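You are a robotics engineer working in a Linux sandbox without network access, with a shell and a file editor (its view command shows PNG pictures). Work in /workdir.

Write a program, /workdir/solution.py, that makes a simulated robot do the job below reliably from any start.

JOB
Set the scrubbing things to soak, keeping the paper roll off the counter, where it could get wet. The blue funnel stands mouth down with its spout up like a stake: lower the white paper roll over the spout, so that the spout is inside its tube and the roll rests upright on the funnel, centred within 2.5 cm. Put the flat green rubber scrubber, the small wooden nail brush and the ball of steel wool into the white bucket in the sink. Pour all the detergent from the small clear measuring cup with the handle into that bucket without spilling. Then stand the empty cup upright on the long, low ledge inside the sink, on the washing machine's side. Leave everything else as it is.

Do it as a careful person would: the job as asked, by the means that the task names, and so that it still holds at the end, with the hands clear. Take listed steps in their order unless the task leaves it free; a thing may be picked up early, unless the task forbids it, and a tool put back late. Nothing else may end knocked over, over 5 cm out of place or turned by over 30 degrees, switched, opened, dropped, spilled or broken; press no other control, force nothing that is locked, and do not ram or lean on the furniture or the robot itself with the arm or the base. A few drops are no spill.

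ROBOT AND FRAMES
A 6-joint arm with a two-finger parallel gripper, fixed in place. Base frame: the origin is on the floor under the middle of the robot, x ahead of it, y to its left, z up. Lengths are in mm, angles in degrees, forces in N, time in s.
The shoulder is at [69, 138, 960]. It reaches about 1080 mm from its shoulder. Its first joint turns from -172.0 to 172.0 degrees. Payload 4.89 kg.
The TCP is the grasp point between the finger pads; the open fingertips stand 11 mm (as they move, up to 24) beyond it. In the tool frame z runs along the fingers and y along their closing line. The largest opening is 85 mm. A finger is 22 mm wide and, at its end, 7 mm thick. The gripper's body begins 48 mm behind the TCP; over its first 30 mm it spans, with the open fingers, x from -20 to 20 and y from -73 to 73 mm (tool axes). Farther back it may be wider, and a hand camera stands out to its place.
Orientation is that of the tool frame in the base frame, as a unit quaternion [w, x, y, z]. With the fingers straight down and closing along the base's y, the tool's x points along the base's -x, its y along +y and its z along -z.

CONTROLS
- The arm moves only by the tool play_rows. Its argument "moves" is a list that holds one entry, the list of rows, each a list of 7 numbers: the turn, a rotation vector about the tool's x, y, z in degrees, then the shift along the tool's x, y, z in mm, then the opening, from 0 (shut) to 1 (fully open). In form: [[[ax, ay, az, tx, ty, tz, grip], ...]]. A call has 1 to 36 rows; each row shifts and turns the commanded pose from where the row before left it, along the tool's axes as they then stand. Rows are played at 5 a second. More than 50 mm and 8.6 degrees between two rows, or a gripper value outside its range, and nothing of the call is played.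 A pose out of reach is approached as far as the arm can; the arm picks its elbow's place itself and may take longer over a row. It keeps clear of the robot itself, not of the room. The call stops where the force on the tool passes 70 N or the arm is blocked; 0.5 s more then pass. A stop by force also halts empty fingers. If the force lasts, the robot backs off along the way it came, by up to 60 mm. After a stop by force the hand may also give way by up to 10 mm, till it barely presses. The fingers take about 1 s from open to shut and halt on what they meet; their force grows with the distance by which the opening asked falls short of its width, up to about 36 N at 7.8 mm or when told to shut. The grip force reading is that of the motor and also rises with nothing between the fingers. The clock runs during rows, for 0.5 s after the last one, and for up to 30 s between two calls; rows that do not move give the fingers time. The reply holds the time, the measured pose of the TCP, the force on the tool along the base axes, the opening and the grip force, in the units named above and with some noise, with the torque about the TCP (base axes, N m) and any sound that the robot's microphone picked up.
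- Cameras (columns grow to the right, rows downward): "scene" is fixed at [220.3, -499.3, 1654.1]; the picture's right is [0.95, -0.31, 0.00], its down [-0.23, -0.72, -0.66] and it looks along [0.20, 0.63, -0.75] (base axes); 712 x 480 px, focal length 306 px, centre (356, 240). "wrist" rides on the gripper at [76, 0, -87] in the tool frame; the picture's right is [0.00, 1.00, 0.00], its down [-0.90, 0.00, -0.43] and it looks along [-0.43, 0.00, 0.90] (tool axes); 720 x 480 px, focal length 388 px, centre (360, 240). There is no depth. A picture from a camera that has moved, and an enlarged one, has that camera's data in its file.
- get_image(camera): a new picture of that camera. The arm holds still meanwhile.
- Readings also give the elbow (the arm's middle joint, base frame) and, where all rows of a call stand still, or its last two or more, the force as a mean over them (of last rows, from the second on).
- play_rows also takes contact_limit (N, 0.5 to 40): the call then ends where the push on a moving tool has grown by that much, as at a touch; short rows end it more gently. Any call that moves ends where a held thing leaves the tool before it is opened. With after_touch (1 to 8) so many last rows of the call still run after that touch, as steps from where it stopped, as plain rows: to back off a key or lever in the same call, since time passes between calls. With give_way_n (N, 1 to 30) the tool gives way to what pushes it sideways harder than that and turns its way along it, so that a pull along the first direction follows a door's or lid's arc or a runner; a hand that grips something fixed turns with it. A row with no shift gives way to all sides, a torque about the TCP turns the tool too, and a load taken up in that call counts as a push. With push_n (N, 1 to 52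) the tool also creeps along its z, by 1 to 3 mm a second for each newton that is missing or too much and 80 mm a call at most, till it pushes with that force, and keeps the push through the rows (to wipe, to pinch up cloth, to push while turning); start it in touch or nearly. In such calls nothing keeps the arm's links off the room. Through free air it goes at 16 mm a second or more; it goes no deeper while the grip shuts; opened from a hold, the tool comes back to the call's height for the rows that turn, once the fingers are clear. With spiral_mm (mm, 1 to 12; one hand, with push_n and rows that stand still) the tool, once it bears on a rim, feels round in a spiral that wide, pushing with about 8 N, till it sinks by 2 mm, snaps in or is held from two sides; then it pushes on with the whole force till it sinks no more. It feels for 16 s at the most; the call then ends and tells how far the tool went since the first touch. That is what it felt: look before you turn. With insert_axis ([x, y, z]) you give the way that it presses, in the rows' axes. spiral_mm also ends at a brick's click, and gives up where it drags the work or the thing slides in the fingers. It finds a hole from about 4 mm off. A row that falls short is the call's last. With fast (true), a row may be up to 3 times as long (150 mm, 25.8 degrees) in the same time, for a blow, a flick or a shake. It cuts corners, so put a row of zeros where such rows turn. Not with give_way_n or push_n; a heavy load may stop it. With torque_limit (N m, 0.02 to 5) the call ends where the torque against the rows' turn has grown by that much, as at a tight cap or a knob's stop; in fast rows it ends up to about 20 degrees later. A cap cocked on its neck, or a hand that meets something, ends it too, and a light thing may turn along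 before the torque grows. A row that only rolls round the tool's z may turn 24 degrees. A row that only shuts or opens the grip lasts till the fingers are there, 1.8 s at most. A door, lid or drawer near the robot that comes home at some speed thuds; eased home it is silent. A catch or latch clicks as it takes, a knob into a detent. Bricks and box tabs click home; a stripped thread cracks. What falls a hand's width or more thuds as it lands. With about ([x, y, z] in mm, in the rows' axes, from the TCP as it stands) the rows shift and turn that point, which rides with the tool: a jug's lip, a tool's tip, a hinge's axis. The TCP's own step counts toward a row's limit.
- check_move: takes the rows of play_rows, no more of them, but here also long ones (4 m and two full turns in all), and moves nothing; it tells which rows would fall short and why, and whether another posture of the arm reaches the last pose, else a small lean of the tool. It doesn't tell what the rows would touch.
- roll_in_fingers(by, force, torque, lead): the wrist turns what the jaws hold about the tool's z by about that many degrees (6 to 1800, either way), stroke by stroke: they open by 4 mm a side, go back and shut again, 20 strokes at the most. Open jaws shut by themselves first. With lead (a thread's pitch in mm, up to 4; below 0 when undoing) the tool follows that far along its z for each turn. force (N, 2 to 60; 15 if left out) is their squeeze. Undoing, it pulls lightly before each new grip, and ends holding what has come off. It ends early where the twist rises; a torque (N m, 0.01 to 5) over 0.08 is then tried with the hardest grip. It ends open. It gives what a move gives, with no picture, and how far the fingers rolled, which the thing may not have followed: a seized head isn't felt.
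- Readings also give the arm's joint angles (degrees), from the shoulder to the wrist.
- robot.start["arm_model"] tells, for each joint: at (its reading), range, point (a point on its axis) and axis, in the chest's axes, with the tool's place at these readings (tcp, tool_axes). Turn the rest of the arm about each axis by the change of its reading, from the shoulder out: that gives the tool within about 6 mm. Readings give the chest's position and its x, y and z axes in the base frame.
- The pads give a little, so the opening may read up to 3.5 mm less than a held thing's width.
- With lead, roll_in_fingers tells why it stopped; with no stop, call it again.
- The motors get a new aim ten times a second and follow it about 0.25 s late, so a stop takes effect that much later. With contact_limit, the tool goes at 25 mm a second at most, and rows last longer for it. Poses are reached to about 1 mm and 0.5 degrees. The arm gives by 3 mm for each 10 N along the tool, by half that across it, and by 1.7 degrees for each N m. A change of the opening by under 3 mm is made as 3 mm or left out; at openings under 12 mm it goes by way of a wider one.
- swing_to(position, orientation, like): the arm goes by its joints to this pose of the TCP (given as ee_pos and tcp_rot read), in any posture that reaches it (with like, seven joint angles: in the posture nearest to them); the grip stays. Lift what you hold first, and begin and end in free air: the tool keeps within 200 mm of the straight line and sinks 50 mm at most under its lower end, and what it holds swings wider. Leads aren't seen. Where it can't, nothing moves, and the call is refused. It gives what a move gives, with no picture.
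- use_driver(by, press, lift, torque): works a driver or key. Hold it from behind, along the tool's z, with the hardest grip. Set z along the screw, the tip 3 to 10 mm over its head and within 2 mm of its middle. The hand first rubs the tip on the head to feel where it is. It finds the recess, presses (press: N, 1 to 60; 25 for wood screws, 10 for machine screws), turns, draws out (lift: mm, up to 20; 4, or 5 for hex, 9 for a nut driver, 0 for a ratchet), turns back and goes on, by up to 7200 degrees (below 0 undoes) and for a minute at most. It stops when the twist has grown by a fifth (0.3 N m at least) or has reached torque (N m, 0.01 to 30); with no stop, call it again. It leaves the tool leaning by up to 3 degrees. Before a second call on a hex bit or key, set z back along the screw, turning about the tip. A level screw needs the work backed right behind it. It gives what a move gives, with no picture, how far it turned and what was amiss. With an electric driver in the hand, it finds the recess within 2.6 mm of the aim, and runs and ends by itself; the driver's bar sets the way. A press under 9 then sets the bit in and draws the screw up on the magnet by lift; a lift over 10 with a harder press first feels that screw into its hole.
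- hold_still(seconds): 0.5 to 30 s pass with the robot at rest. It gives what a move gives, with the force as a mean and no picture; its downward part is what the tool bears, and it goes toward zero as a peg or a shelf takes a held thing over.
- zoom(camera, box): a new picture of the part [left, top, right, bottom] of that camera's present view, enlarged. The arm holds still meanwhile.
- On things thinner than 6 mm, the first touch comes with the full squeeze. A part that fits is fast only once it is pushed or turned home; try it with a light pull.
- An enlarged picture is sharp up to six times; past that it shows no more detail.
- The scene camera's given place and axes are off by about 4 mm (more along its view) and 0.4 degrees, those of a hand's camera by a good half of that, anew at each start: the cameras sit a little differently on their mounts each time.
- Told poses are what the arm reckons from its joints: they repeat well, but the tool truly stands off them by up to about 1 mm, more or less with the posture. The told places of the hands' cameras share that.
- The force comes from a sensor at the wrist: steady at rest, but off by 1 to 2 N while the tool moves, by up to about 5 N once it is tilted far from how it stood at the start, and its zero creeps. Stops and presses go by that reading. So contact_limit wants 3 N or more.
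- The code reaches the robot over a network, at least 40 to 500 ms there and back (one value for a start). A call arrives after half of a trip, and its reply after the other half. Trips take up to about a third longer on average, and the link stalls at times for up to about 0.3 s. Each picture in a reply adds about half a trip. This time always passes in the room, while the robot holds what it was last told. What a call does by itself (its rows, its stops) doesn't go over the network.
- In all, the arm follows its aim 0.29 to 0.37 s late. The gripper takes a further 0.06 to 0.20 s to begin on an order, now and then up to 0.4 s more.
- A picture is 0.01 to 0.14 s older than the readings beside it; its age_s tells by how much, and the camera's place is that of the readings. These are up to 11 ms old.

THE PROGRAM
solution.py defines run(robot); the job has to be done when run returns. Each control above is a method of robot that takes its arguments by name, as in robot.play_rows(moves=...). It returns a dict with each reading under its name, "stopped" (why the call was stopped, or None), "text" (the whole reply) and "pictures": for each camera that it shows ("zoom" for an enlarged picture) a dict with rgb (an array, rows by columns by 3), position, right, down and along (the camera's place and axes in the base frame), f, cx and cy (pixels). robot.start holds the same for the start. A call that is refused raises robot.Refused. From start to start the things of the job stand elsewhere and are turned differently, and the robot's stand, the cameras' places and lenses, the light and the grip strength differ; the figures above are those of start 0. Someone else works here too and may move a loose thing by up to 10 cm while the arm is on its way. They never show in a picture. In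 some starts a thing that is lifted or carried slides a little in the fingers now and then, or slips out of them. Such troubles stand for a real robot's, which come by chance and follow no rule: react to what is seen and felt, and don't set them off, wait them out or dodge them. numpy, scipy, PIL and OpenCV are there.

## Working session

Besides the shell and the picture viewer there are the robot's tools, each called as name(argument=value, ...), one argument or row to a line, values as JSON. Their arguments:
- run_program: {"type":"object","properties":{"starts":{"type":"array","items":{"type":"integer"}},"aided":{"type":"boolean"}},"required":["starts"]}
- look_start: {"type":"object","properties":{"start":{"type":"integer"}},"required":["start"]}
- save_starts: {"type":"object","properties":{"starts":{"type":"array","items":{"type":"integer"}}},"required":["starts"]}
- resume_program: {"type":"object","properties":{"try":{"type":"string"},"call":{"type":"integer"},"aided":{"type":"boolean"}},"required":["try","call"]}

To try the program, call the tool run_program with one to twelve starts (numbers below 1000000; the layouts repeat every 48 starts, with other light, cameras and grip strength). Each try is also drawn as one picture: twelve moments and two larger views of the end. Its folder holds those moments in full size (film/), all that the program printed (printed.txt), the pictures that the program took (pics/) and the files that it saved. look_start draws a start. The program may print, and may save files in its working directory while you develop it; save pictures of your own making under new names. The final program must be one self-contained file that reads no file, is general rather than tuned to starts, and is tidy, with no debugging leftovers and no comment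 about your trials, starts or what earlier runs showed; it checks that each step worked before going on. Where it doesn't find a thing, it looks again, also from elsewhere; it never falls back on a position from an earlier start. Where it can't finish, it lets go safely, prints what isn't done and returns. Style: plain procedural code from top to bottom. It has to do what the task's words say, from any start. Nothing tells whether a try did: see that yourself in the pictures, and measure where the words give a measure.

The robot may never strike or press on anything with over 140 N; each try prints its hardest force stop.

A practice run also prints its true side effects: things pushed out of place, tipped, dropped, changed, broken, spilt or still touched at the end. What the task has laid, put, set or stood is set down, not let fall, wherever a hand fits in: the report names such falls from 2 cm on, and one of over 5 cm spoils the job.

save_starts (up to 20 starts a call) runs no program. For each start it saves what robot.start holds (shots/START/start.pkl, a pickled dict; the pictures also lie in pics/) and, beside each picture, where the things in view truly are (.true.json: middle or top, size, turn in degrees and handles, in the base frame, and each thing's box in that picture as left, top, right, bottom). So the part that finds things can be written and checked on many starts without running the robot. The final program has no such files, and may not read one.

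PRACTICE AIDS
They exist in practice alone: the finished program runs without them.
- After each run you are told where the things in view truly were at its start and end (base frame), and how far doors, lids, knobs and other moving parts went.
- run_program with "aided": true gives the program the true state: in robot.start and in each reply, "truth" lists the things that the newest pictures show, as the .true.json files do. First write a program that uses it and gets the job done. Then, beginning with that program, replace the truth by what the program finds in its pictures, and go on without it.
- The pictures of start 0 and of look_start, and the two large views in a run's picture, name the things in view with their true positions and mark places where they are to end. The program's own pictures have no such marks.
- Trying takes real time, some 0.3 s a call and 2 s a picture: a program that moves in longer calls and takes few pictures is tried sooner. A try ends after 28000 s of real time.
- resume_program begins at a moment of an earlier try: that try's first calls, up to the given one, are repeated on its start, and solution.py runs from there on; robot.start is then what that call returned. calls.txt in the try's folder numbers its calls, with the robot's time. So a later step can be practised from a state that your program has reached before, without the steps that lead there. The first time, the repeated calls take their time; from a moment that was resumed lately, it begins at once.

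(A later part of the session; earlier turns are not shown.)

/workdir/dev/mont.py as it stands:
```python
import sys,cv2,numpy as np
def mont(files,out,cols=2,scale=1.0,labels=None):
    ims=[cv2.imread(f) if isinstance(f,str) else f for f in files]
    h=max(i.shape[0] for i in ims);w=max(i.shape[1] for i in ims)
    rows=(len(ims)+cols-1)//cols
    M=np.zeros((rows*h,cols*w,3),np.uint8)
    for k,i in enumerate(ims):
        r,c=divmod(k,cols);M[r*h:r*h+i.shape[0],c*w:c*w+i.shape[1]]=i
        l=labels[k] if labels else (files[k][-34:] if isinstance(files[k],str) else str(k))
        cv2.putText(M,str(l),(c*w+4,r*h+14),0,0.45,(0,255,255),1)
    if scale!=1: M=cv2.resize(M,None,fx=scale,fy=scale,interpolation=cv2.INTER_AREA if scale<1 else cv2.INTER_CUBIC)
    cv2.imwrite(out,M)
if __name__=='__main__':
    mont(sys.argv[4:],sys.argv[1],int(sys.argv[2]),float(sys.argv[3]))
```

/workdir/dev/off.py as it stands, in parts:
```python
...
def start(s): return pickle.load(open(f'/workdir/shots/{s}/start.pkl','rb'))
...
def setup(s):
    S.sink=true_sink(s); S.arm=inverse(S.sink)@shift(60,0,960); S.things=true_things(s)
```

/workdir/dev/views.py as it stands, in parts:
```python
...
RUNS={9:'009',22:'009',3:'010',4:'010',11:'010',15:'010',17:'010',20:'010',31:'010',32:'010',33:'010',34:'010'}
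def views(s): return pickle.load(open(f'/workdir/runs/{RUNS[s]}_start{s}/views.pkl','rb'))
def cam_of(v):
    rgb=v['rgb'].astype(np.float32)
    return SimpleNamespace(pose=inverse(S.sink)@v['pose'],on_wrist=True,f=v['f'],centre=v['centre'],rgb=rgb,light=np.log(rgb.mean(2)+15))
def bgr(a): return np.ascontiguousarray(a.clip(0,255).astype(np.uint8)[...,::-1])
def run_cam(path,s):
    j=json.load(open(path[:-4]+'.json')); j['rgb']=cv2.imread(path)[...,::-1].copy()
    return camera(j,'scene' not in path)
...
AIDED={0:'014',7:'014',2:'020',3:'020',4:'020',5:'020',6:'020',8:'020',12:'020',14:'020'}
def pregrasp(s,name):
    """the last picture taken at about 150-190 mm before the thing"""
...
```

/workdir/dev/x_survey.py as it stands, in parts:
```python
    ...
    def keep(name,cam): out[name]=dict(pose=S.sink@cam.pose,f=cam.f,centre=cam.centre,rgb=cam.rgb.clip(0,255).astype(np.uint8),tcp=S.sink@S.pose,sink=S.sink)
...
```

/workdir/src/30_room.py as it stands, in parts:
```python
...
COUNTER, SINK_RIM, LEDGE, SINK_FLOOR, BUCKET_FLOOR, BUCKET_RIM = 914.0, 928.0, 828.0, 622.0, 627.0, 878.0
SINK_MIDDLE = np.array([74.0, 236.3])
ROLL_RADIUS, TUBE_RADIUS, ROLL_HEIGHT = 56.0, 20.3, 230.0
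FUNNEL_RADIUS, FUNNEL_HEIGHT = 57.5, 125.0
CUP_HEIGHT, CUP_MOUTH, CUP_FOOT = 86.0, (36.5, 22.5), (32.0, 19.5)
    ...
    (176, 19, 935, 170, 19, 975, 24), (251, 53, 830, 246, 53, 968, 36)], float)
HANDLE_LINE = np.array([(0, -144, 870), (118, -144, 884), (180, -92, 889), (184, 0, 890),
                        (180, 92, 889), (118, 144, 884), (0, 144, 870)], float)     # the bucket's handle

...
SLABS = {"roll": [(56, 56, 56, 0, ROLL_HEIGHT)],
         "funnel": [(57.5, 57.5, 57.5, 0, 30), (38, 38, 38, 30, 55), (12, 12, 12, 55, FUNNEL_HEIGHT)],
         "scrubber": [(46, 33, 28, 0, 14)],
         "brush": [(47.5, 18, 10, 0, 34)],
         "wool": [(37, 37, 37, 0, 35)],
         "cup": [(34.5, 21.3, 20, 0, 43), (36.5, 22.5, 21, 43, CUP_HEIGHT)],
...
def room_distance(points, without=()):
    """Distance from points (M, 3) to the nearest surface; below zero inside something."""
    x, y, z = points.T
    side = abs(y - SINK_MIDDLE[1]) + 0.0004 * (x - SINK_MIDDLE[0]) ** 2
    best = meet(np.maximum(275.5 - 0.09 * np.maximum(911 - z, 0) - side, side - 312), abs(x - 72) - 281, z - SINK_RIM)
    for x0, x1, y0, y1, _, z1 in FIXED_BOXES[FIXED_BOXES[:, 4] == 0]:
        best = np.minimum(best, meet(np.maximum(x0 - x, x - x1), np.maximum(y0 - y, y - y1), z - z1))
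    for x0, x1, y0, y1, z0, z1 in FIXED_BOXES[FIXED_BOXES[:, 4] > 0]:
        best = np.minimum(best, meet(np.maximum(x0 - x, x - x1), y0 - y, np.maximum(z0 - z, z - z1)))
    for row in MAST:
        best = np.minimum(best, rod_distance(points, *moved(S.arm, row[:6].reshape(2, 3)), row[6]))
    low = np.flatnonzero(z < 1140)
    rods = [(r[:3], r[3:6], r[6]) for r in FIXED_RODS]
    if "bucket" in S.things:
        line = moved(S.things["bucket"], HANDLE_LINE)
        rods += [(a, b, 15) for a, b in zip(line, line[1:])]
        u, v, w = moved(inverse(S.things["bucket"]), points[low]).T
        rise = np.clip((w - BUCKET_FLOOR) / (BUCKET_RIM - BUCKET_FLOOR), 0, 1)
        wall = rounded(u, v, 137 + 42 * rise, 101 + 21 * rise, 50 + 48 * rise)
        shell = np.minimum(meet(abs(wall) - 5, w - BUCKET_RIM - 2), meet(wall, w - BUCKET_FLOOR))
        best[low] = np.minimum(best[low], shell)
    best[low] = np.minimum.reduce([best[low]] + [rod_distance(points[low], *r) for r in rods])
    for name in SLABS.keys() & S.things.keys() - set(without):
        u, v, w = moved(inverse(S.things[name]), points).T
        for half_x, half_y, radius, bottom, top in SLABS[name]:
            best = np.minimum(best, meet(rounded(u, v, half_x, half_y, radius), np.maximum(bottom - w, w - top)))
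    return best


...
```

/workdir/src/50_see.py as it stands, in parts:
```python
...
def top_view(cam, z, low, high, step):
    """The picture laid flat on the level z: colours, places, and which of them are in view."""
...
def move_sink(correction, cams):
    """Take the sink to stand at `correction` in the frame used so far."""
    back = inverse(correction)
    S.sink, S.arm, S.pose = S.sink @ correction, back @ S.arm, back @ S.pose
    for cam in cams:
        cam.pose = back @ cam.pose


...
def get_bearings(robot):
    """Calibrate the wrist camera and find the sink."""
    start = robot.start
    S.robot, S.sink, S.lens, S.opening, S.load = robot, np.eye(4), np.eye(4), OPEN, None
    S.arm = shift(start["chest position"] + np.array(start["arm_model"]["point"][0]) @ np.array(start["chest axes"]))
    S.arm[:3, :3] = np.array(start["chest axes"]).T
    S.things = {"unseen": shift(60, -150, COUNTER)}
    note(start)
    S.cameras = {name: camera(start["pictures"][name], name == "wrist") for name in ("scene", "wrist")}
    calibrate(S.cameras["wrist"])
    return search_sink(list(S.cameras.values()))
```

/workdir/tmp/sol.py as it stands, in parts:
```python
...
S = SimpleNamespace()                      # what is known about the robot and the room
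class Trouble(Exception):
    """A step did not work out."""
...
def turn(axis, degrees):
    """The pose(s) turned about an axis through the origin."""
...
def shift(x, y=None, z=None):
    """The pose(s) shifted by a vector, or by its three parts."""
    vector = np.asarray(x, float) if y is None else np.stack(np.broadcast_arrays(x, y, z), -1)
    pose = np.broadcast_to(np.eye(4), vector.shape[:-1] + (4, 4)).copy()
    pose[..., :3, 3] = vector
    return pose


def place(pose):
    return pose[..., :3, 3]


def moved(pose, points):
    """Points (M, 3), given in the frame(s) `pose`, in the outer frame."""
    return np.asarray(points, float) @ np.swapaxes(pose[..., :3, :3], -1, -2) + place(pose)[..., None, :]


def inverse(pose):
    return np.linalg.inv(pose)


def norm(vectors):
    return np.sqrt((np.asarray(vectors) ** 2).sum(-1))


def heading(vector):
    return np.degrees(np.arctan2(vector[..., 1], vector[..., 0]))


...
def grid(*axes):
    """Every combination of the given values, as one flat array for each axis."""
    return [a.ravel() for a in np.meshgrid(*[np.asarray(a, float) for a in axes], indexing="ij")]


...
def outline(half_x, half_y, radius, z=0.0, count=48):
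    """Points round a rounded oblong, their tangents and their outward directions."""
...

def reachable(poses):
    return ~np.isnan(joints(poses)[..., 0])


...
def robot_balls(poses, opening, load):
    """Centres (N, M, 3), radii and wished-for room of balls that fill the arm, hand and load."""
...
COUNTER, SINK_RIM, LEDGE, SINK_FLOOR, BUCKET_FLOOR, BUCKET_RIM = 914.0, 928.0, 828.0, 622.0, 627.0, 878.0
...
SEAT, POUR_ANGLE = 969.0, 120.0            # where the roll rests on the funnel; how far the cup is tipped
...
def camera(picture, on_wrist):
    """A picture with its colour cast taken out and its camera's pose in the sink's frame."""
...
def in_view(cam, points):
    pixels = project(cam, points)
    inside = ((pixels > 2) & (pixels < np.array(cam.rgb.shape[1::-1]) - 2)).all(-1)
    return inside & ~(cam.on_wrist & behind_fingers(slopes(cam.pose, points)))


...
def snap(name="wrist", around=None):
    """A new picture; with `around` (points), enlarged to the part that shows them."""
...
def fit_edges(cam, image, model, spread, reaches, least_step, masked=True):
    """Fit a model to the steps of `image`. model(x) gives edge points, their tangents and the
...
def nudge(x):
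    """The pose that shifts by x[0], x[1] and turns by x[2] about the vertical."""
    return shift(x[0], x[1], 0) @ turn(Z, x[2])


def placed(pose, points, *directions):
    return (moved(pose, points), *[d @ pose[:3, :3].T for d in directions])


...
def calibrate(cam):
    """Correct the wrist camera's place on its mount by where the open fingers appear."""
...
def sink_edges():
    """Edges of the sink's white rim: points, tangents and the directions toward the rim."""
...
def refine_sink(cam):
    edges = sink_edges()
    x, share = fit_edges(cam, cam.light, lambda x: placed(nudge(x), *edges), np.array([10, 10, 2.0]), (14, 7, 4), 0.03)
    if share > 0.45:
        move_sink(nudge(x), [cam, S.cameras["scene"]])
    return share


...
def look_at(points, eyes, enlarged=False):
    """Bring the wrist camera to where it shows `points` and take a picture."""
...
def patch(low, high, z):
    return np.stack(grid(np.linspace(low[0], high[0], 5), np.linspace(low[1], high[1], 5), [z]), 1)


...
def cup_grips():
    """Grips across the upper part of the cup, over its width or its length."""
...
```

View /workdir/tmp/m.png

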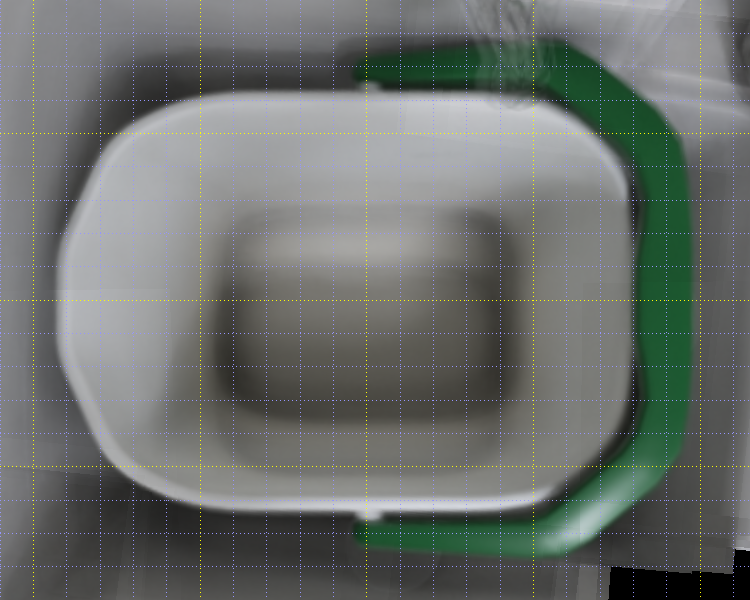

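```bash
cd /workdir && python3 - <<'EOF'
import re
p='src/30_room.py'; s=open(p).read()
s=s.replace('''np.array([(0, -144, 870), (118, -144, 884), (180, -92, 889), (184, 0, 890),
                        (180, 92, 889), (118, 144, 884), (0, 144, 870)], float)''','''np.array([(0, -140, 872), (112, -140, 884), (175, -86, 888), (180, 0, 889),
                        (175, 86, 888), (112, 140, 884), (0, 140, 872)], float)''').replace("[(a, b, 15) for a, b in zip(line","[(a, b, 17) for a, b in zip(line")
open(p,'w').write(s)
p='src/50_see.py'; s=open(p).read()
s=s.replace('''    for cam in cams:
        cam.pose = back @ cam.pose
''','''    S.things = {name: back @ pose for name, pose in S.things.items()}
    for cam in cams:
        cam.pose = back @ cam.pose
''').replace('''    S.things = {"unseen": shift(60, -150, COUNTER)}
''','''    S.things = {}
''')
open(p,'w').write(s)
EOF
cat > src/60_find.py <<'EOF'
# ---------------------------------------------------------------- finding the things

def rings(*sections):
    """Points on rounded oblongs (half length, half width, corner radius, height)."""
    return np.vstack([outline(*section)[0] for section in sections])


def discs(*sections):
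    """Points on circles (radius, height)."""
    return rings(*[(radius, radius, radius, z) for radius, z in sections])


SCRUBBER_RIM = [(-46, -29), (-41, -33), (46, -33), (48, -28), (45, 0), (40, 14), (33, 24), (22, 30.5), (8, 33),
                (-6, 32), (-20, 26), (-32, 14), (-42, -1), (-47, -14), (-48, -21)]
HANDLE_KNOTS = [point + discs((radius, -4), (radius, 4)) for point, radius in zip(HANDLE_LINE, (7, 13, 15, 16, 15, 13, 7))]

# What marks each thing in a picture, as convex pieces in its own frame; the turn after which the
# mark repeats; and the score from which it counts as found.
MARKS = {"roll": ([discs((TUBE_RADIUS, ROLL_HEIGHT))], 1, 0.7),
         "funnel": ([discs((57.5, 0), (57, 5), (9, 68)), discs((8.5, 66), (6, FUNNEL_HEIGHT))], 1, 0.6),
         "scrubber": ([np.array([(x, y, z) for x, y in SCRUBBER_RIM for z in (3, 11)], float)], 360, 0.6),
         "brush": ([rings((47.5, 18, 12, 17), (47.5, 18, 12, 29), (43, 14, 10, 34))], 180, 0.55),
         "wool": ([discs((25, 2), (35, 12), (35, 23), (25, 33))], 1, 0.45),
         "cup": ([rings((32.4, 19, 18, 18))], 180, 0.55),
         "bucket": ([np.vstack(pair) for pair in zip(HANDLE_KNOTS, HANDLE_KNOTS[1:])], 360, 0.5)}


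def ramp(values, low, high):
    return np.clip((values - low) / (high - low), 0, 1)


def likeness(name, flat):
    """How much each place of a top view, with a place to each mm, looks like the thing's mark."""
    red, green, blue = np.log(flat + 8).transpose(2, 0, 1)
    light = np.log(flat.mean(2) + 15)

    def blurred(image, mm):
        return cv2.GaussianBlur(image, (0, 0), mm)

    if name == "roll":                                       # the dark tube
        return ramp(cv2.dilate(blurred(light, 3), np.ones((60, 60))) - light, 0.35, 1.1)
    if name == "wool":                                       # a rougher grain than what is around
        grain = np.log(blurred(abs(blurred(light, 0.6) - blurred(light, 2)), 2) + 0.003)
        return ramp(grain - blurred(grain, 40), 0.1, 0.7)
    if name == "scrubber":                                   # yellowish green
        return ramp(green - blue, 0.2, 0.5) * ramp(green - red, 0.1, 0.3) * ramp(red - blue, -0.15, 0.05)
    if name == "bucket":                                     # the bluish green handle
        return ramp(green - red, 0.2, 0.5) * ramp(green - blue, 0.05, 0.2) * ramp(blue - red, 0, 0.15)
    if name == "brush":                                      # wood
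        return ramp(red - blue, 0.25, 0.6) * ramp(red - green, 0.08, 0.2)
    return ramp(blue - red, 0.3, 0.6) * ramp(blue - green, 0.1, 0.3)    # the funnel; the detergent in the cup


def silhouette(cam, pieces, pose, z, step, half):
    """The pieces at `pose` as the camera shows them on the level z, in a square about the pose."""
    mask, eye = np.zeros((2 * half + 1,) * 2, np.uint8), place(cam.pose)
    for piece in pieces:
        points = moved(pose, piece)
        flat = eye[:2] + (points[:, :2] - eye[:2]) * (eye[2] - z) / np.maximum(eye[2] - points[:, 2:], 20)
        cells = ((flat - place(pose)[:2]) / step + half)[:, ::-1]
        cv2.fillConvexPoly(mask, cv2.convexHull((16 * cells).round().astype(np.int32)), 1, shift=4)
    return mask


def could_rest(points):
    """Whether there is a surface at these points, with nothing fixed right above it."""
    return (room_distance(points - 3 * Z, SLABS) < 3) & (room_distance(points + 22 * Z, SLABS) > 13)


def match(cam, name, pose, reach, step, yaws, resting=False):
    """The pose within `reach` of `pose`, turned by one of `yaws`, at which the thing's mark stands
    out best, and a score for how well it does (1 at most)."""
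    pieces = MARKS[name][0]
    points = np.vstack(pieces)
    z, cells = pose[2, 3] + np.median(points[:, 2]), int(reach / step)
    half = int((norm(points[:, :2]).max() + np.ptp(points[:, 2]) + 16) / step)
    span = step * (cells + half) + (step - 1) / 2
    flat, _, seen = top_view(cam, z, place(pose)[:2] - span, place(pose)[:2] + span + 0.5, 1.0)
    evidence, seen = (cv2.resize(image.astype(np.float32), None, fx=1 / step, fy=1 / step, interpolation=cv2.INTER_AREA)
                      for image in (likeness(name, flat) * seen, seen))
    offsets = step * np.stack(grid(*[np.arange(-cells, cells + 1)] * 2, [0]), 1)
    allowed = could_rest(place(pose) + offsets) if resting else True
    best = pose, 0.0
    for yaw in yaws:
        inside = silhouette(cam, pieces, pose @ turn(Z, yaw), z, step, half)
        if name == "cup" and step < 4:                       # the detergent shows only through the mouth
            inside &= silhouette(cam, [rings((*CUP_MOUTH, 20, CUP_HEIGHT))], pose @ turn(Z, yaw), z, step, half)
        around = (cv2.distanceTransform(1 - inside, cv2.DIST_L2, 5) < 12 / step) - inside
        means = [cv2.matchTemplate(evidence, part, cv2.TM_CCORR)
                 / np.maximum(cv2.matchTemplate(seen, part, cv2.TM_CCORR), max(0.75 * part.sum(), 400 / step ** 2))
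                 for part in (inside.astype(np.float32), around.astype(np.float32))]
        score = (means[0] - means[1]).ravel() * allowed
        if score.max() > best[1]:
            best = shift(offsets[score.argmax()]) @ pose @ turn(Z, yaw), score.max()
    return best


def spot(cam, name, pose, reach, resting=False):
    """Search a picture for a thing within `reach` of `pose`, on its level, from coarse to fine."""
    period = MARKS[name][1]
    pose, score = match(cam, name, pose, reach, 4, np.arange(0, period, 15), resting)
    if score < 0.1:
        return pose, 0.0
    pose, _ = match(cam, name, pose, 24, 2, np.arange(0, period, 6))
    return match(cam, name, pose, 6, 1, np.arange(-8, 9) if period > 1 else [0])


def search(cam, name):
    """The best match for a thing on any surface on which it could lie, and its score."""
    if name == "bucket":
        return spot(cam, name, shift(*SINK_MIDDLE, 0), 200)
    levels = (COUNTER,) if name in ("roll", "funnel") else (COUNTER, SINK_RIM, LEDGE, SINK_FLOOR)
    return max((spot(cam, name, shift(*SINK_MIDDLE, level), 460, True) for level in levels), key=lambda found: found[1])
EOF
cd dev && cat > t12.py <<'EOF'
from views import *
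def err(P,T,period):
    d=place(P)-place(T); a=(heading((inverse(T)@P)[:3,0])+period/2)%period-period/2 if period>1 else 0
    return '%5.1f %5.1f %3.0f%s'%(d[0],d[1],a,' z%+.0f'%d[2] if abs(d[2])>3 else '')
jobs=[('roll','A'),('funnel','A'),('bucket','C'),('scrubber','B'),('brush','B'),('wool','B'),('cup','B'),('cup','measuring cup')]
if __name__=='__main__':
  for name,key in jobs:
    if len(sys.argv)>1 and name not in sys.argv[1:]: continue
    out=[];t=time.time()
    for s in RUNS:
        v=views(s); setup(s)
        if key not in v: continue
        cam=cam_of(v[key]); T=S.things[name]
        P,q=search(cam,name)
        out.append('%2d:%s q%.2f'%(s,err(P,T,MARKS[name][1]),q))
    print(name,key,'%.1fs'%((time.time()-t)/12)); print('   '+' | '.join(out[:6])); print('   '+' | '.join(out[6:]))
  for name in ('roll','scrubber','brush','wool','cup'):
    if len(sys.argv)>1 and name not in sys.argv[1:]: continue
    out=[]
    for s in AIDED:
        fs=pregrasp(s,name)
        if not fs: continue
        cam=run_cam(fs[0],s); T=S.things[name]; P,q=search(cam,name); out.append('%2d:%s q%.2f'%(s,err(P,T,MARKS[name][1]),q))
    print(name,'pregrasp'); print('   '+' | '.join(out[:5])); print('   '+' | '.join(out[5:]))
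EOF
python3 t12.py
```

```text
roll A 0.3s
    9: -0.4   1.0   0 q0.96 | 22:  0.5  -0.6   0 q0.96 |  3:  0.0   0.3   0 q0.96 |  4:  1.0   0.3   0 q0.96 | 11:  0.6  -1.0   0 q0.97 | 15:  0.4   0.3   0 q0.96
   17:  0.6  -1.7   0 q0.95 | 20:  0.0  -0.7   0 q0.95 | 31:  0.0   0.3   0 q0.96 | 32:  1.0   1.3   0 q0.95 | 33: -1.1   0.1   0 q0.95 | 34:  1.0   0.3   0 q0.96
funnel A 0.5s
    9: -6.3  20.2   0 q0.43 | 22: -5.9  13.1   0 q0.51 |  3: -3.2  15.4   0 q0.52 |  4: -0.9  18.9   0 q0.51 | 11: -3.8   9.6   0 q0.55 | 15:-11.1  16.2   0 q0.48
   17: -8.2  15.1   0 q0.47 | 20:  1.7  19.7   0 q0.47 | 31: -7.6  17.2   0 q0.53 | 32: -4.9  16.7   0 q0.47 | 33: -1.1  14.1   0 q0.57 | 34: -1.8  17.3   0 q0.52
bucket C 1.3s
    9: -2.5  -2.2  -0 q0.82 | 22:  0.2   3.5  -1 q0.55 |  3: -3.0   1.3   0 q0.68 |  4:  2.7   2.3  -1 q0.67 | 11:  0.4   2.5  -1 q0.67 | 15:  1.7   0.3   0 q0.78
   17:  1.7  -0.2  -0 q0.77 | 20:  1.0   1.3  -1 q0.67 | 31: -2.0   0.3  -1 q0.68 | 32: -2.0   2.3   0 q0.69 | 33:  0.7   2.3   0 q0.67 | 34: -1.0   0.3   1 q0.78
scrubber B 2.2s
    9:  0.0   0.3  -1 q0.96 | 22:  0.0   3.3  -1 q0.96 |  3:  0.0   2.3  -1 q0.96 |  4:  0.0   1.3  -1 q0.96 | 11:  2.0   0.3  -1 q0.96 | 15:  0.0   1.3  -1 q0.96
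   17:  1.0  -0.7  -1 q0.96 | 20:  1.0   0.3  -1 q0.96 | 31:  1.0   0.3   0 q0.96 | 32:  0.0   1.3  -1 q0.95 | 33:  2.0   3.3   0 q0.96 | 34:  0.0   2.3  -1 q0.96
brush B 1.7s
    9:  0.3  -0.6   1 q0.93 | 22: -0.2   4.3   1 q0.89 |  3: -1.0   0.3  -0 q0.94 |  4:  0.4   1.1   1 q0.87 | 11:  1.9   0.0   0 q0.92 | 15:  0.4   0.5   1 q0.92
   17:  0.1  -1.8   0 q0.91 | 20:  0.0  -0.7   1 q0.88 | 31:  0.0   0.3  -0 q0.92 | 32: -2.0   1.3   0 q0.89 | 33: -0.6   1.1   0 q0.93 | 34: -1.0   1.3  -1 q0.94
wool B 1.6s
    9:  3.0  -0.9   0 q0.75 | 22:  4.2   4.3   0 q0.64 |  3:  3.0   1.3   0 q0.61 |  4:  1.4   2.0   0 q0.74 | 11:  3.3  -0.4   0 q0.70 | 15:  1.6  -0.1   0 q0.76
   17:  0.5   0.3   0 q0.72 | 20:  2.0   2.3   0 q0.60 | 31:  1.0   0.3   0 q0.78 | 32:  0.0   1.3   0 q0.65 | 33:  4.8   4.5   0 q0.57 | 34: -1.0   2.3   0 q0.80
cup B 1.2s
    9:  2.3  -1.6  -4 q0.90 | 22:  2.2   4.9  -3 q0.86 |  3:  5.0  10.3 -10 q0.00 |  4:  2.6   2.6  -1 q0.94 | 11:  1.7   2.0  -6 q0.92 | 15:  2.5   2.6   2 q0.91
   17:  3.2   0.3   4 q0.93 | 20:  2.0   1.3  -3 q0.92 | 31:  4.0   2.3  15 q0.68 | 32: 16.0  28.3 -14 q0.00 | 33:  3.5   4.3  -9 q0.93 | 34:  2.0   3.3   0 q0.94
cup measuring cup 1.3s
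    9: -0.7  -2.6   1 q0.96 | 22:  0.2   1.9   1 q0.95 |  3:  0.0   0.3   1 q0.96 |  4: -0.4   1.6  -1 q0.97 | 11:  1.7   0.0   1 q0.96 | 15:  0.5   0.6   1 q0.97
   17: -0.8  -0.7  -2 q0.97 | 20: -1.0  -0.7  -1 q0.97 | 31:  0.0   0.3   0 q0.96 | 32:  0.0   0.3  -1 q0.94 | 33: -0.5   2.3   0 q0.94 | 34: -2.0   1.3   0 q0.97
roll pregrasp
    0: -1.0  -0.7   0 q0.94 |  7: -1.0  -0.7   0 q0.96 |  2: -3.0  -0.7   0 q0.95 |  3:  1.0  -0.7   0 q0.95 |  4: -0.0  -0.7   0 q0.96
    5:  0.6   0.6   0 q0.95 |  6:  1.0   0.3   0 q0.95 |  8: -1.0   0.3   0 q0.95 | 12:  0.1   3.6   0 q0.91 | 14: -1.0   0.3   0 q0.95
scrubber pregrasp
    0:  2.0   1.3   0 q0.96 |  7:  1.0  -0.7   0 q0.96 |  2: -2.0  -1.7   0 q0.95 |  3:  0.0  -0.7  -1 q0.96 |  4:  0.0   1.3   1 q0.95
    5:  2.0  -0.7   0 q0.97 |  6:  1.0  -1.7   0 q0.96 |  8:  2.0   1.3   0 q0.96 | 12:  3.0   2.3   1 q0.95 | 14: -1.0   1.3  -1 q0.95
brush pregrasp
    0:  0.0   1.3   0 q0.92 |  7:  1.0   0.3   0 q0.93 |  2: -3.0   0.3   0 q0.93 |  3:  0.0   1.3   0 q0.87 |  4: -0.6   3.1   1 q0.93
    5:  0.3  -0.5   0 q0.94 |  6:  1.0   1.3   0 q0.81 |  8:  2.0   0.3   0 q0.96 | 12:  0.3   3.3  -0 q0.82 | 14: -2.0   2.3   0 q0.93
wool pregrasp
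    0: -1.0  -0.7   0 q0.69 |  7:  1.0   0.3   0 q0.72 |  2:  1.0  -1.7   0 q0.65 |  3: 70.0  16.3   0 q0.72 |  4: -0.6   3.0   0 q0.58
    5:  2.3   1.6   0 q0.75 |  6:  1.0   1.3   0 q0.71 |  8:  3.0   2.3   0 q0.77 | 12:-67.9 -39.5   0 q0.79 | 14:  2.0   4.3   0 q0.72
cup pregrasp
    0:  0.0   2.3   0 q0.92 |  7:  2.0   0.3   2 q0.95 |  2:  0.0  -0.7   0 q0.94 |  3:  2.0   0.3   1 q0.91 |  4:  0.6   2.6   2 q0.95
    5:  2.2   3.0   1 q0.91 |  6:  1.0   0.3  -1 q0.95 |  8:  0.0   2.3  -1 q0.94 | 12: -0.1   5.8   1 q0.96 | 14: -1.0   0.3  -1 q0.95
```

```bash
cd /workdir/dev && cat > t15.py <<'EOF'
from views import *
ims=[]
for s in (9,20):
    v=views(s); setup(s); cam=cam_of(v['A']); T=S.things['funnel']; z=980
    flat,_,seen=top_view(cam,z,place(T)[:2]-100,place(T)[:2]+100.5,1.0)
    m=silhouette(cam,MARKS['funnel'][0],T,z,1,100)
    ims+=[bgr(flat),np.dstack([likeness('funnel',flat)*255,m*255,seen*60]).astype(np.uint8)]
mont(ims,'../tmp/m.png',4,1.5)
EOF
python3 t15.py
```

```text
(no output)
```

View /workdir/tmp/m.png

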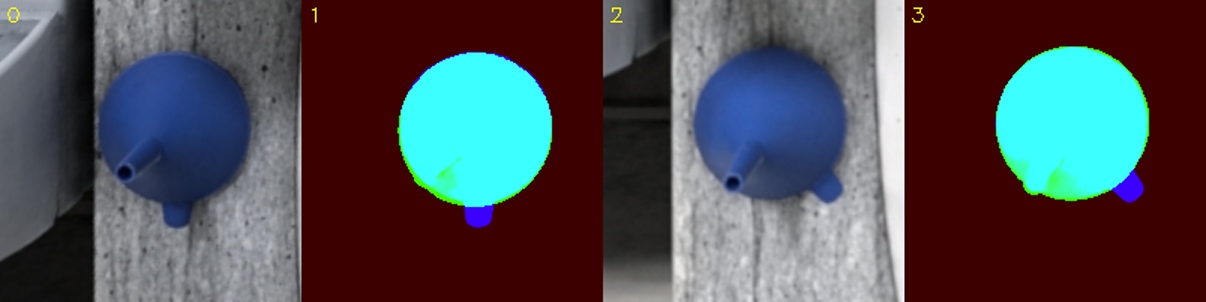

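```bash
cd /workdir && python3 - <<'EOF'
p='src/60_find.py'; s=open(p).read()
s=s.replace("pose[2, 3] + np.median(points[:, 2]), int(reach / step)","pose[2, 3] + np.average(points[:, 2], weights=norm(points[:, :2]) ** 2), int(reach / step)")
s=s.replace("return ramp(blue - red, 0.3, 0.6) * ramp(blue - green, 0.1, 0.3)   ","return ramp(blue - red, 0.28, 0.52) * ramp(blue - green, 0.1, 0.3) ")
s=s.replace('''    pose, score = match(cam, name, pose, reach, 4, np.arange(0, period, 15), resting)
    if score < 0.1:
        return pose, 0.0
    pose, _ = match(cam, name, pose, 24, 2, np.arange(0, period, 6))
    return match(cam, name, pose, 6, 1, np.arange(-8, 9) if period > 1 else [0])
''','''    rough, hint = match(cam, name, pose, reach, 4, np.arange(0, period, 15), resting)
    if hint < 0.05:
        return rough, 0.0
    pose, _ = match(cam, name, rough, 30, 2, np.arange(0, period, 6))
    pose, score = match(cam, name, pose, 6, 1, np.arange(-8, 9) if period > 1 else [0])
    return (pose, score) if score > hint / 2 else (rough, hint / 2)
''')
open(p,'w').write(s)
EOF
cd dev; python3 t12.py funnel cup bucket; cat > t16.py <<'EOF'
from views import *
from t12 import err
for s in range(36):
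    setup(s); S.lens=np.eye(4); st=start(s); cam=camera(st['pictures']['scene'],False)
    e=sink_edges(); x,share=fit_edges(cam,cam.light,lambda x: placed(nudge(x),*e),np.array([10,10,2.0]),(14,7,4),0.03)
    cam.pose=inverse(nudge(x))@cam.pose
    out=['%2d'%s,str(place(cam.pose).round()),'%.2f'%share]
    for name in ('funnel','bucket','roll'):
        T=S.things[name]; P,q=search(cam,name); out.append('%s q%.2f'%(err(P,T,MARKS[name][1]),q))
    print(' | '.join(out))
EOF
python3 t16.py
```

```text
funnel A 0.5s
    9: -1.3   0.2   0 q0.92 | 22:  1.1  -2.9   0 q0.88 |  3: -1.2   0.4   0 q0.92 |  4: -0.9  -0.1   0 q0.93 | 11:  1.2  -2.4   0 q0.88 | 15: -1.1  -0.8   0 q0.89
   17: -2.2  -2.9   0 q0.93 | 20: -0.3  -0.3   0 q0.91 | 31:  0.4  -0.8   0 q0.88 | 32:  1.1   0.7   0 q0.90 | 33: -1.1   0.1   0 q0.90 | 34:  0.2   0.3   0 q0.91
bucket C 1.2s
    9: -2.5  -2.2  -0 q0.82 | 22:  0.2   3.5  -1 q0.55 |  3: -3.0   1.3   0 q0.68 |  4:  1.7   2.3  -1 q0.67 | 11:  0.4   1.5   0 q0.67 | 15:  1.7   0.3   0 q0.78
   17:  1.7  -0.2  -0 q0.77 | 20:  1.0   1.3  -1 q0.67 | 31: -3.0   0.3   0 q0.68 | 32: -2.0   2.3   0 q0.70 | 33:  0.7   2.3   0 q0.68 | 34: -1.0   0.3   1 q0.78
cup B 1.3s
    9:  2.3  -1.6  -4 q0.92 | 22:  2.2   4.9  -3 q0.89 |  3:  1.0   2.3  -0 q0.45 |  4:  2.6   2.6  -1 q0.94 | 11:  1.7   2.0  -6 q0.93 | 15:  2.5   2.6   2 q0.93
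   17:  3.2   0.3   2 q0.94 | 20:  3.0   0.3  -3 q0.94 | 31:  4.0   2.3  14 q0.72 | 32: 28.0  16.3 -14 q0.00 | 33:  3.5   4.3  -8 q0.95 | 34:  2.0   3.3   0 q0.94
cup measuring cup 1.5s
    9: -0.7  -2.6   1 q0.96 | 22:  0.2   1.9   1 q0.96 |  3:  0.0   0.3   1 q0.96 |  4: -0.4   1.6   1 q0.97 | 11:  1.7   0.0   1 q0.96 | 15:  0.5   0.6   1 q0.97
   17: -0.8  -0.7  -2 q0.97 | 20: -1.0  -0.7  -1 q0.97 | 31:  0.0   0.3   0 q0.96 | 32:  0.0   0.3  -1 q0.95 | 33: -0.5   2.3   0 q0.95 | 34: -2.0   1.3   0 q0.97
cup pregrasp
    0:  0.0   2.3   0 q0.93 |  7:  2.0   0.3   2 q0.95 |  2:  0.0  -0.7   0 q0.95 |  3:  2.0   0.3   1 q0.92 |  4:  0.6   2.6   0 q0.95
    5:  2.2   3.0   1 q0.92 |  6:  1.0   0.3  -1 q0.96 |  8:  0.0   2.3  -1 q0.95 | 12: -0.1   5.8   1 q0.96 | 14: -1.0   0.3  -1 q0.95
 0 | [-383. -287. 1654.] | 0.92 |  -0.0   2.8   0 q0.69 |  -5.0   3.3   3 q0.77 |  -3.0   1.3   0 q0.93
 1 | [-204. -289. 1654.] | 0.93 |  -2.5   2.6   0 q0.88 |  -6.0   4.3   2 q0.77 |  -4.0   2.3   0 q0.93
 2 | [-203. -184. 1654.] | 1.00 |  -2.9   0.4   0 q0.88 |  -4.0   1.3   0 q0.79 |  -3.0   3.3   0 q0.92
 3 | [-205. -492. 1654.] | 0.93 |  -2.2   3.4   0 q0.88 |  -4.0   5.3   0 q0.78 |  -2.0   3.3   0 q0.90
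 4 | [ -94.  511. 1651.] | 0.92 |  -8.9   5.9   0 q0.84 |  -0.3   4.3   0 q0.68 | 255.0 103.3   0 q0.47
 5 | [ 143.  432. 1654.] | 0.96 |  -1.7  -2.8   0 q0.87 |  -0.3  -1.7  -1 q0.63 |  -0.4   1.6   0 q0.90
 6 | [-384. -282. 1654.] | 0.89 |  16.0 -20.4   0 q0.24 |  -2.0   5.3   2 q0.72 |   3.0   3.3   0 q0.96
 7 | [-254. -438. 1654.] | 0.93 |  -2.5   3.3   0 q0.87 |  -5.0   5.3   2 q0.78 |  -2.0   3.3   0 q0.93
 8 | [-208. -284. 1654.] | 0.96 | -10.3   0.7   0 q0.87 |  -7.0   1.3   0 q0.78 |  -6.0   2.3   0 q0.88
 9 | [ -84.   -5. 1654.] | 1.00 |  -0.3  -0.8   0 q0.91 |  -1.5  -0.2  -0 q0.76 |   1.6  -1.0   0 q0.94
10 | [  17.  564. 1654.] | 1.00 |  -1.9  -5.3   0 q0.80 |   0.4  -1.5   1 q0.67 |  -1.8  -2.6   0 q0.93
11 | [ -83.  -87. 1654.] | 0.72 |  -1.8  -1.4   0 q0.87 |  -2.6  -4.5  -2 q0.75 |   2.6   1.0   0 q0.92
12 | [ -13.   80. 1654.] | 1.00 |  -1.1  -1.7   0 q0.88 |  -3.0   0.9  -0 q0.69 |  -0.9  -3.4   0 q0.93
13 | [-198. -448. 1654.] | 0.96 |  -1.3   2.5   0 q0.88 |  -4.0   5.3   1 q0.77 |  -1.0   1.3   0 q0.94
14 | [-258. -428. 1654.] | 0.93 |  -3.2   5.3   0 q0.88 |  -5.0   4.3   1 q0.77 |  -3.0   5.3   0 q0.90
15 | [-665. -319. 1494.] | 0.85 |   1.9   3.2   0 q0.69 |  -2.3   6.3   2 q0.70 |   0.4   3.3   0 q0.89
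16 | [-202. -285. 1654.] | 0.95 |  -1.6   1.0   0 q0.91 |  -5.0   4.3   2 q0.76 |  -4.0   1.3   0 q0.95
17 | [ 190.   25. 1654.] | 0.88 |  -8.2  -0.9   0 q0.91 |  -1.3  -0.2  -1 q0.79 |  -2.4   4.3   0 q0.91
18 | [  83.   89. 1654.] | 0.85 |  -2.1  -2.6   0 q0.91 |  -2.3   1.2  -0 q0.73 |  -2.6  -0.4   0 q0.92
19 | [-151. -477. 1654.] | 0.86 |   0.3   5.9   0 q0.88 |  -1.0   4.3   0 q0.81 |   2.0   6.3   0 q0.93
20 | [-157. -139. 1654.] | 1.00 |  -1.3   0.7   0 q0.90 |  -4.0   2.3   1 q0.75 |  -4.0   0.3   0 q0.94
21 | [  17.  512. 1654.] | 1.00 |  -1.7  -2.6   0 q0.88 |  -0.0  -0.5   0 q0.67 |  -2.8  -3.1   0 q0.88
22 | [-267.  523. 1654.] | 1.00 |   1.1  -3.9   0 q0.90 |   2.2  -2.5   1 q0.80 |  -1.5  -0.6   0 q0.90
23 | [-378. -187. 1654.] | 0.94 |   0.3   0.8   0 q0.87 |  -5.0   2.3   2 q0.77 |  -1.0   1.3   0 q0.95
24 | [  36.  142. 1654.] | 0.74 |   2.2  10.0   0 q0.89 |   1.0  11.5  -1 q0.72 |   3.7  13.6   0 q0.93
25 | [  35.   38. 1654.] | 0.95 |  -1.4  -0.9   0 q0.91 |  -1.9   1.5  -0 q0.76 |   0.5   1.0   0 q0.90
26 | [-263.  521. 1494.] | 0.93 |  -0.3  -0.9   0 q0.86 |   0.7  -0.8   1 q0.80 |  -2.6   4.8   0 q0.77
27 | [  41.  128. 1654.] | 1.00 |  -4.1  -1.8   0 q0.91 |  -1.3   1.3  -1 q0.71 |  -2.8  -0.2   0 q0.94
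28 | [-551. -239. 1494.] | 0.76 | -97.9  56.2   0 q0.00 |  -1.0   6.3   2 q0.66 |   2.0   0.3   0 q0.95
29 | [-210.  523. 1654.] | 0.99 |  -2.8   6.4   0 q0.82 |  -4.2   4.5   0 q0.81 |  -0.7  10.4   0 q0.86
30 | [ 142.   83. 1654.] | 0.93 |  -4.1  -1.9   0 q0.92 |  -2.3   2.2  -0 q0.75 |  -1.4   2.3   0 q0.94
31 | [-203. -337. 1494.] | 0.93 |  -5.6   4.2   0 q0.90 |  -6.0   4.3   1 q0.78 |  -4.0   4.3   0 q0.94
32 | [-548. -293. 1494.] | 0.91 |   2.1   2.7   0 q0.90 |  -4.0   5.3   2 q0.71 |  -1.0   2.3   0 q0.88
33 | [ 140.  437. 1654.] | 0.78 |  -0.1   9.1   0 q0.85 |  -0.3   8.3   1 q0.65 |   5.9  15.1   0 q0.87
34 | [-157. -443. 1652.] | 0.93 |  -3.8   3.3   0 q0.87 |  -5.0   4.3   1 q0.78 |  -2.0   2.3   0 q0.90
35 | [-206. -249. 1654.] | 0.91 |  -2.7  -0.3   0 q0.89 |  -5.0   4.3   2 q0.75 |  -4.0  -1.7   0 q0.93
```

```bash
cd /workdir/dev && cat > t17.py <<'EOF'
from views import *
for name in ('roll','funnel','scrubber','brush','wool','cup'):
    out=[]
    for s in list(RUNS)[:8]:
        v=views(s); setup(s)
        for key in (('B','C') if name in('roll','funnel') else ('A','C')):
            P,q=search(cam_of(v[key]),name)
            if norm(place(P)-place(S.things[name]))>30 and q>0.25: out.append('%d%s %s %.2f'%(s,key,place(P).round().astype(int),q))
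    print(name,' | '.join(out))
EOF
python3 t17.py & cat > t18.py <<'EOF'
from off import *
S.pose=None
for s in (1,29,10,13,31):
    setup(s); print(s,'arm',place(S.arm).round(),'cup',place(S.things['cup']).round(),heading(S.things['cup'][:3,0]).round())
    S.things['roll']=shift(*place(S.things['funnel'])[:2],SEAT)
    for n in ('scrubber','brush','wool'): del S.things[n]
    ch=cup_grips(); poses=(S.things['cup']@turn(Z,ch.spins)@ch.grips[:,None]).reshape(-1,4,4); idx=np.repeat(np.arange(len(ch.grips)),2)
    lean,depth,yaw=grid(np.arange(-70,71,10),(20,34),(90,0))
    ok=reachable(poses); print(' reachable',ok.sum(),'of',len(ok))
    res=[]
    for i in np.flatnonzero(ok):
        c,r,w=robot_balls(poses[i:i+1],ch.opening[idx[i]],None); g=room_distance(c[0])-r; k=g.argmin()
        res.append((g[k],lean[idx[i]],depth[idx[i]],yaw[idx[i]],k,c[0,k].round(),r[k]))
    for x in sorted(res,key=lambda x:-x[0])[:4]: print('   gap %.0f lean %d depth %d yaw %d ball %d at %s r%.0f'%x)
EOF
python3 t18.py; wait
```

```text
1 arm [-540.  208.  960.] cup [255. 640. 914.] -71.0
 reachable 24 of 120
   gap 7 lean -60 depth 20 yaw 90 ball 45 at [288. 639. 975.] r0
   gap 7 lean -60 depth 34 yaw 90 ball 45 at [288. 639. 961.] r0
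   gap 7 lean -50 depth 20 yaw 90 ball 45 at [288. 638. 977.] r0
   gap 7 lean 50 depth 20 yaw 90 ball 43 at [281. 658. 987.] r0
29 arm [-557.  165.  960.] cup [271. 624. 914.] 104.0
 reachable 12 of 120
   gap -2 lean 60 depth 20 yaw 0 ball 56 at [ 220.  682. 1009.] r8
   gap -2 lean 60 depth 34 yaw 0 ball 56 at [220. 682. 995.] r8
   gap -3 lean 20 depth 20 yaw 0 ball 97 at [ 233.  686. 1020.] r8
   gap -4 lean 50 depth 20 yaw 0 ball 56 at [ 225.  684. 1014.] r8
10 arm [-558.  216.  960.] cup [ 80. 653. 914.] 54.0
 reachable 84 of 120
   gap 2 lean -70 depth 20 yaw 90 ball 104 at [ 58. 685. 986.] r0
   gap 2 lean -70 depth 34 yaw 90 ball 104 at [ 58. 685. 972.] r0
   gap 2 lean -60 depth 20 yaw 90 ball 104 at [ 58. 686. 984.] r0
   gap 2 lean -60 depth 34 yaw 90 ball 104 at [ 58. 686. 970.] r0
13 arm [-540.  208.  960.] cup [ 86. 654. 914.] -56.0
 reachable 74 of 120
   gap 2 lean -70 depth 20 yaw 90 ball 113 at [109. 686. 986.] r0
   gap 2 lean -70 depth 34 yaw 90 ball 113 at [109. 686. 972.] r0
   gap 1 lean -60 depth 20 yaw 90 ball 113 at [109. 686. 984.] r0
   gap 1 lean -60 depth 34 yaw 90 ball 113 at [109. 686. 970.] r0
31 arm [-540.  158.  960.] cup [265. 656. 914.] 155.0
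 reachable 40 of 120
   gap 3 lean -50 depth 20 yaw 0 ball 104 at [224. 685. 987.] r0
   gap 3 lean 50 depth 20 yaw 0 ball 50 at [224. 685. 987.] r0
   gap 2 lean -40 depth 20 yaw 0 ball 104 at [224. 686. 985.] r0
   gap 2 lean -40 depth 34 yaw 0 ball 104 at [224. 686. 971.] r0
roll 9B [-68 594 914] 0.39 | 22B [  6 566 914] 0.41 | 3B [  1 576 914] 0.50 | 4B [ -6 550 914] 0.41 | 11B [-78 591 914] 0.40 | 15B [ 55 589 914] 0.39 | 17B [ 30 589 914] 0.37 | 20B [ 61 587 914] 0.62
funnel 
scrubber 
brush 9A [-261 -226  914] 0.56 | 22A [-213 -254  914] 0.50 | 3A [-193 -243  914] 0.49 | 11A [-143 -251  914] 0.45 | 15A [-209 -260  914] 0.45 | 17A [-278 -240  914] 0.50 | 20A [-152 -256  914] 0.48
wool 9A [ 36  69 622] 0.44 | 9C [223  33 828] 0.47 | 22A [158 -23 828] 0.41 | 22C [-149  108  622] 0.44 | 3A [171 -20 828] 0.43 | 3C [-189  535  928] 0.40 | 4A [-121  425  622] 0.38 | 11A [ 50 215 622] 0.41 | 11C [-194  520  928] 0.33 | 15A [ 351 -203  914] 0.37 | 17A [ 68  79 622] 0.35 | 20A [ 66  77 622] 0.38
cup 9A [  -7 -139  914] 0.46 | 22A [ 220 -124  914] 0.44 | 3A [  95 -103  914] 0.46 | 4A [  84 -172  914] 0.45 | 4C [168  12 828] 0.50 | 11A [272 -94 914] 0.43 | 15A [ 302 -141  914] 0.38 | 17A [  73 -175  914] 0.45 | 20A [ 109 -132  914] 0.46 | 20C [167  -1 828] 0.54
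```

```bash
cd /workdir/dev && cat > t19.py <<'EOF'
from views import *
from t12 import err
import sol
orig=sol.likeness
def variant(k):
    def f(name,flat):
        light=np.log(flat.mean(2)+15); bl=lambda i,m: cv2.GaussianBlur(i,(0,0),m)
        if k==0: return orig(name,flat)
        d=bl(light,0.6)-bl(light,2)
        grain=np.log(bl(abs(d),2)+0.003)
        if k==1:
            grain=cv2.morphologyEx(grain,cv2.MORPH_OPEN,cv2.getStructuringElement(cv2.MORPH_ELLIPSE,(15,15)))
            return ramp(grain-bl(grain,40),0.15,0.65)
        gx,gy=np.gradient(bl(light,0.7)); a,b,c=bl(gx*gx,3),bl(gx*gy,3),bl(gy*gy,3)
        grain=0.5*np.log((a+c)/2-np.sqrt(((a-c)/2)**2+b*b)+1e-5)
        if k==2: return ramp(grain-bl(grain,40),0.2,0.8)
        if k==3: return ramp(grain-bl(grain,40),0.2,0.8)*ramp(bl(light,40)-bl(light,4),-0.15,0.1)
    return f
for k in map(int,sys.argv[1:]):
    sol.likeness=variant(k); T_=[];F=[];E=[]
    for s in RUNS:
        v=views(s); setup(s)
        for key in ('B','steel scourer'):
            P,q=spot(cam_of(v[key]),'wool',S.things['wool'],60); T_.append(q); E.append(place(P)[:2]-place(S.things['wool'])[:2])
        for key in 'AC':
            P,q=search(cam_of(v[key]),'wool')
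            if norm(place(P)-place(S.things['wool']))>30: F.append(q)
    for s in AIDED:
        if s in (3,12): continue
        cam=run_cam(pregrasp(s,'wool')[0],s); P,q=spot(cam,'wool',S.things['wool'],60); T_.append(q); E.append(place(P)[:2]-place(S.things['wool'])[:2])
    print(k,'true',(np.sort(T_)[:6]*100).round(),'false',(np.sort(F)[-6:]*100).round(),'err',np.mean(E,0),np.std(E,0),np.abs(E).max())
EOF
python3 t19.py 0 1 & python3 t19.py 2 3; wait; grep -h -o "stopped[^,]*" ../runs/*/printed.txt | sort | uniq -c | head
```

```text
0 true [57. 58. 59. 61. 65. 65.] false [41. 43. 44. 44. 44. 47.] err [1.2 1.6] [1.4 1.6] 4.0
1 true [58. 61. 64. 67. 67. 67.] false [45. 46. 47. 47. 48. 57.] err [1.4 1.7] [1.6 1.7] 6.0
2 true [57. 58. 58. 60. 61. 61.] false [54. 55. 56. 56. 57. 57.] err [1.3 1. ] [1.2 2.1] 7.0
3 true [54. 55. 55. 57. 58. 61.] false [53. 53. 53. 73. 77. 95.] err [1.3 1.3] [1.3 1.9] 7.0
      1 stopped in row 3: the force on the tool passed its limit at 70 N (the readings are from after the stop); the commanded pose is now the measured one F [3.0
      1 stopped in row 6: the arm was blocked; the commanded pose is now the measured one F [0.5
      5 stopped'
      1 stopped': None
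```

```bash
cd /workdir && python3 - <<'EOF'
p='src/60_find.py'; s=open(p).read()
s=s[:s.index("def search(cam, name):")]
s=s.replace("ROLL_HEIGHT))], 1, 0.7)","ROLL_HEIGHT))], 1, 0.76)").replace("180, 0.55),\n         \"wool\"","180, 0.62),\n         \"wool\"").replace("], 1, 0.45)","], 1, 0.48)").replace("18, 18))], 180, 0.55)","18, 18))], 180, 0.65)").replace("360, 0.5)}","360, 0.45)}")
s=s.replace('''    return (pose, score) if score > hint / 2 else (rough, hint / 2)
''','''    return pose, score * (0.8 if resting and not could_rest(place(pose)[None])[0] else 1)
''')
s+='''def keep(name, pose):
    """Note a thing's pose; of two that look alike, the one nearer to what was known."""
    flipped = MARKS[name][1] == 180 and pose[:3, 0] @ S.things.get(name, pose)[:3, 0] < 0
    S.things[name] = pose @ turn(Z, 180.0 * flipped)
    if name == "roll":
        S.things.pop("unseen", None)


def notice(cam, name):
    """Search a picture for a thing on every surface on which it could lie. True if it is there."""
    if name == "bucket":
        pose, score = spot(cam, name, shift(*SINK_MIDDLE, 0), 200)
    else:
        levels = {COUNTER: 1.0, SINK_RIM: 1.0, LEDGE: 0.85, SINK_FLOOR: 0.85} if name not in ("roll", "funnel") else {COUNTER: 1.0}
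        found = [(*spot(cam, name, shift(*SINK_MIDDLE, level), 460, True), trust) for level, trust in levels.items()]
        pose, score = max(((pose, score * trust) for pose, score, trust in found), key=lambda pair: pair[1])
    if score > MARKS[name][2]:
        keep(name, pose)
    return score > MARKS[name][2]


def notice_changes(cam, besides):
    """Note the things that a picture shows to have been moved."""
    for name in S.things.keys() & {"funnel", "scrubber", "brush", "wool", "cup"} - {besides, *S.placed}:
        if in_view(cam, moved(S.things[name], np.vstack(MARKS[name][0]))).mean() > 0.9:
            pose, score = spot(cam, name, S.things[name], 120, True)
            if score > MARKS[name][2] and norm(place(pose) - place(S.things[name])) > 10:
                keep(name, pose)


def look_down_on(point):
    """A wrist picture of the place around a point, from as nearly above it as the arm can get."""
    x, y, z = point
    inward = np.r_[SINK_MIDDLE - [x + 120, y], 0] / max(norm(SINK_MIDDLE - [x + 120, y]), 150)
    eyes = [(x, y, max(z, SINK_RIM) + height) + aside * inward for aside in (0, 45, 100, 170) for height in (270, 330, 410)]
    return look_at(patch((x - 85, y - 85), (x + 85, y + 85), z), eyes)


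def find(name):
    """Look for a thing where it was last seen, and then over all the counter and the sink."""
    top = SLABS[name][-1][4] if name in SLABS else BUCKET_RIM + 120
    last = place(S.things.pop(name)) + top * Z if name in S.things else place(S.pose)
    points = sorted(np.stack(grid((-130, 70, 260), (-150, 50, 300, 610), [COUNTER + min(top, 230)]), 1), key=lambda p: norm(p - last))
    for point in [last] + points:
        try:
            cam = look_down_on(point)
        except NoWay:
            continue
        notice_changes(cam, name)
        if notice(cam, name):
            return
    raise Trouble("the %s is nowhere to be seen" % name)


def has_moved(name):
    """Whether the scene camera shows a thing far from its known place; it is then noted there."""
    x, y, z = place(S.things[name])
    cam = snap("scene", patch((x - 250, y - 250), (x + 250, y + 250), max(z, BUCKET_RIM)))
    pose, score = spot(cam, name, S.things[name], 120)
    away = score > MARKS[name][2] + 0.1 and norm(place(pose) - place(S.things[name])) > 22
    if away:
        keep(name, pose)
    return away


def survey():
    """Look over both sides of the sink and into it, to place it exactly and to see what is where."""
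    for names, points, eyes in (
            (("roll", "funnel"), patch((-240, -215), (370, -20), 930),
             [(x, y, z) for z in (1450, 1400) for x, y in ((0, -60), (-80, -40), (-150, 0))]),
            (("bucket",), patch((-140, 100), (220, 500), 880), [(x, 290, z) for z in (1350, 1300) for x in (30, -60)]),
            (("scrubber", "brush", "wool", "cup"), patch((-240, 450), (370, 685), 930),
             [(x, y, z) for z in (1380, 1320) for x, y in ((40, 520), (-40, 480), (-120, 440))])):
        cam = look_at(points, eyes)
        calibrate(cam)
        refine_sink(cam)
        for name in [name for name in names if not notice(cam, name)]:
            find(name)
    align_scene_camera()
'''
open(p,'w').write(s)
EOF
```

```text
(no output)
```

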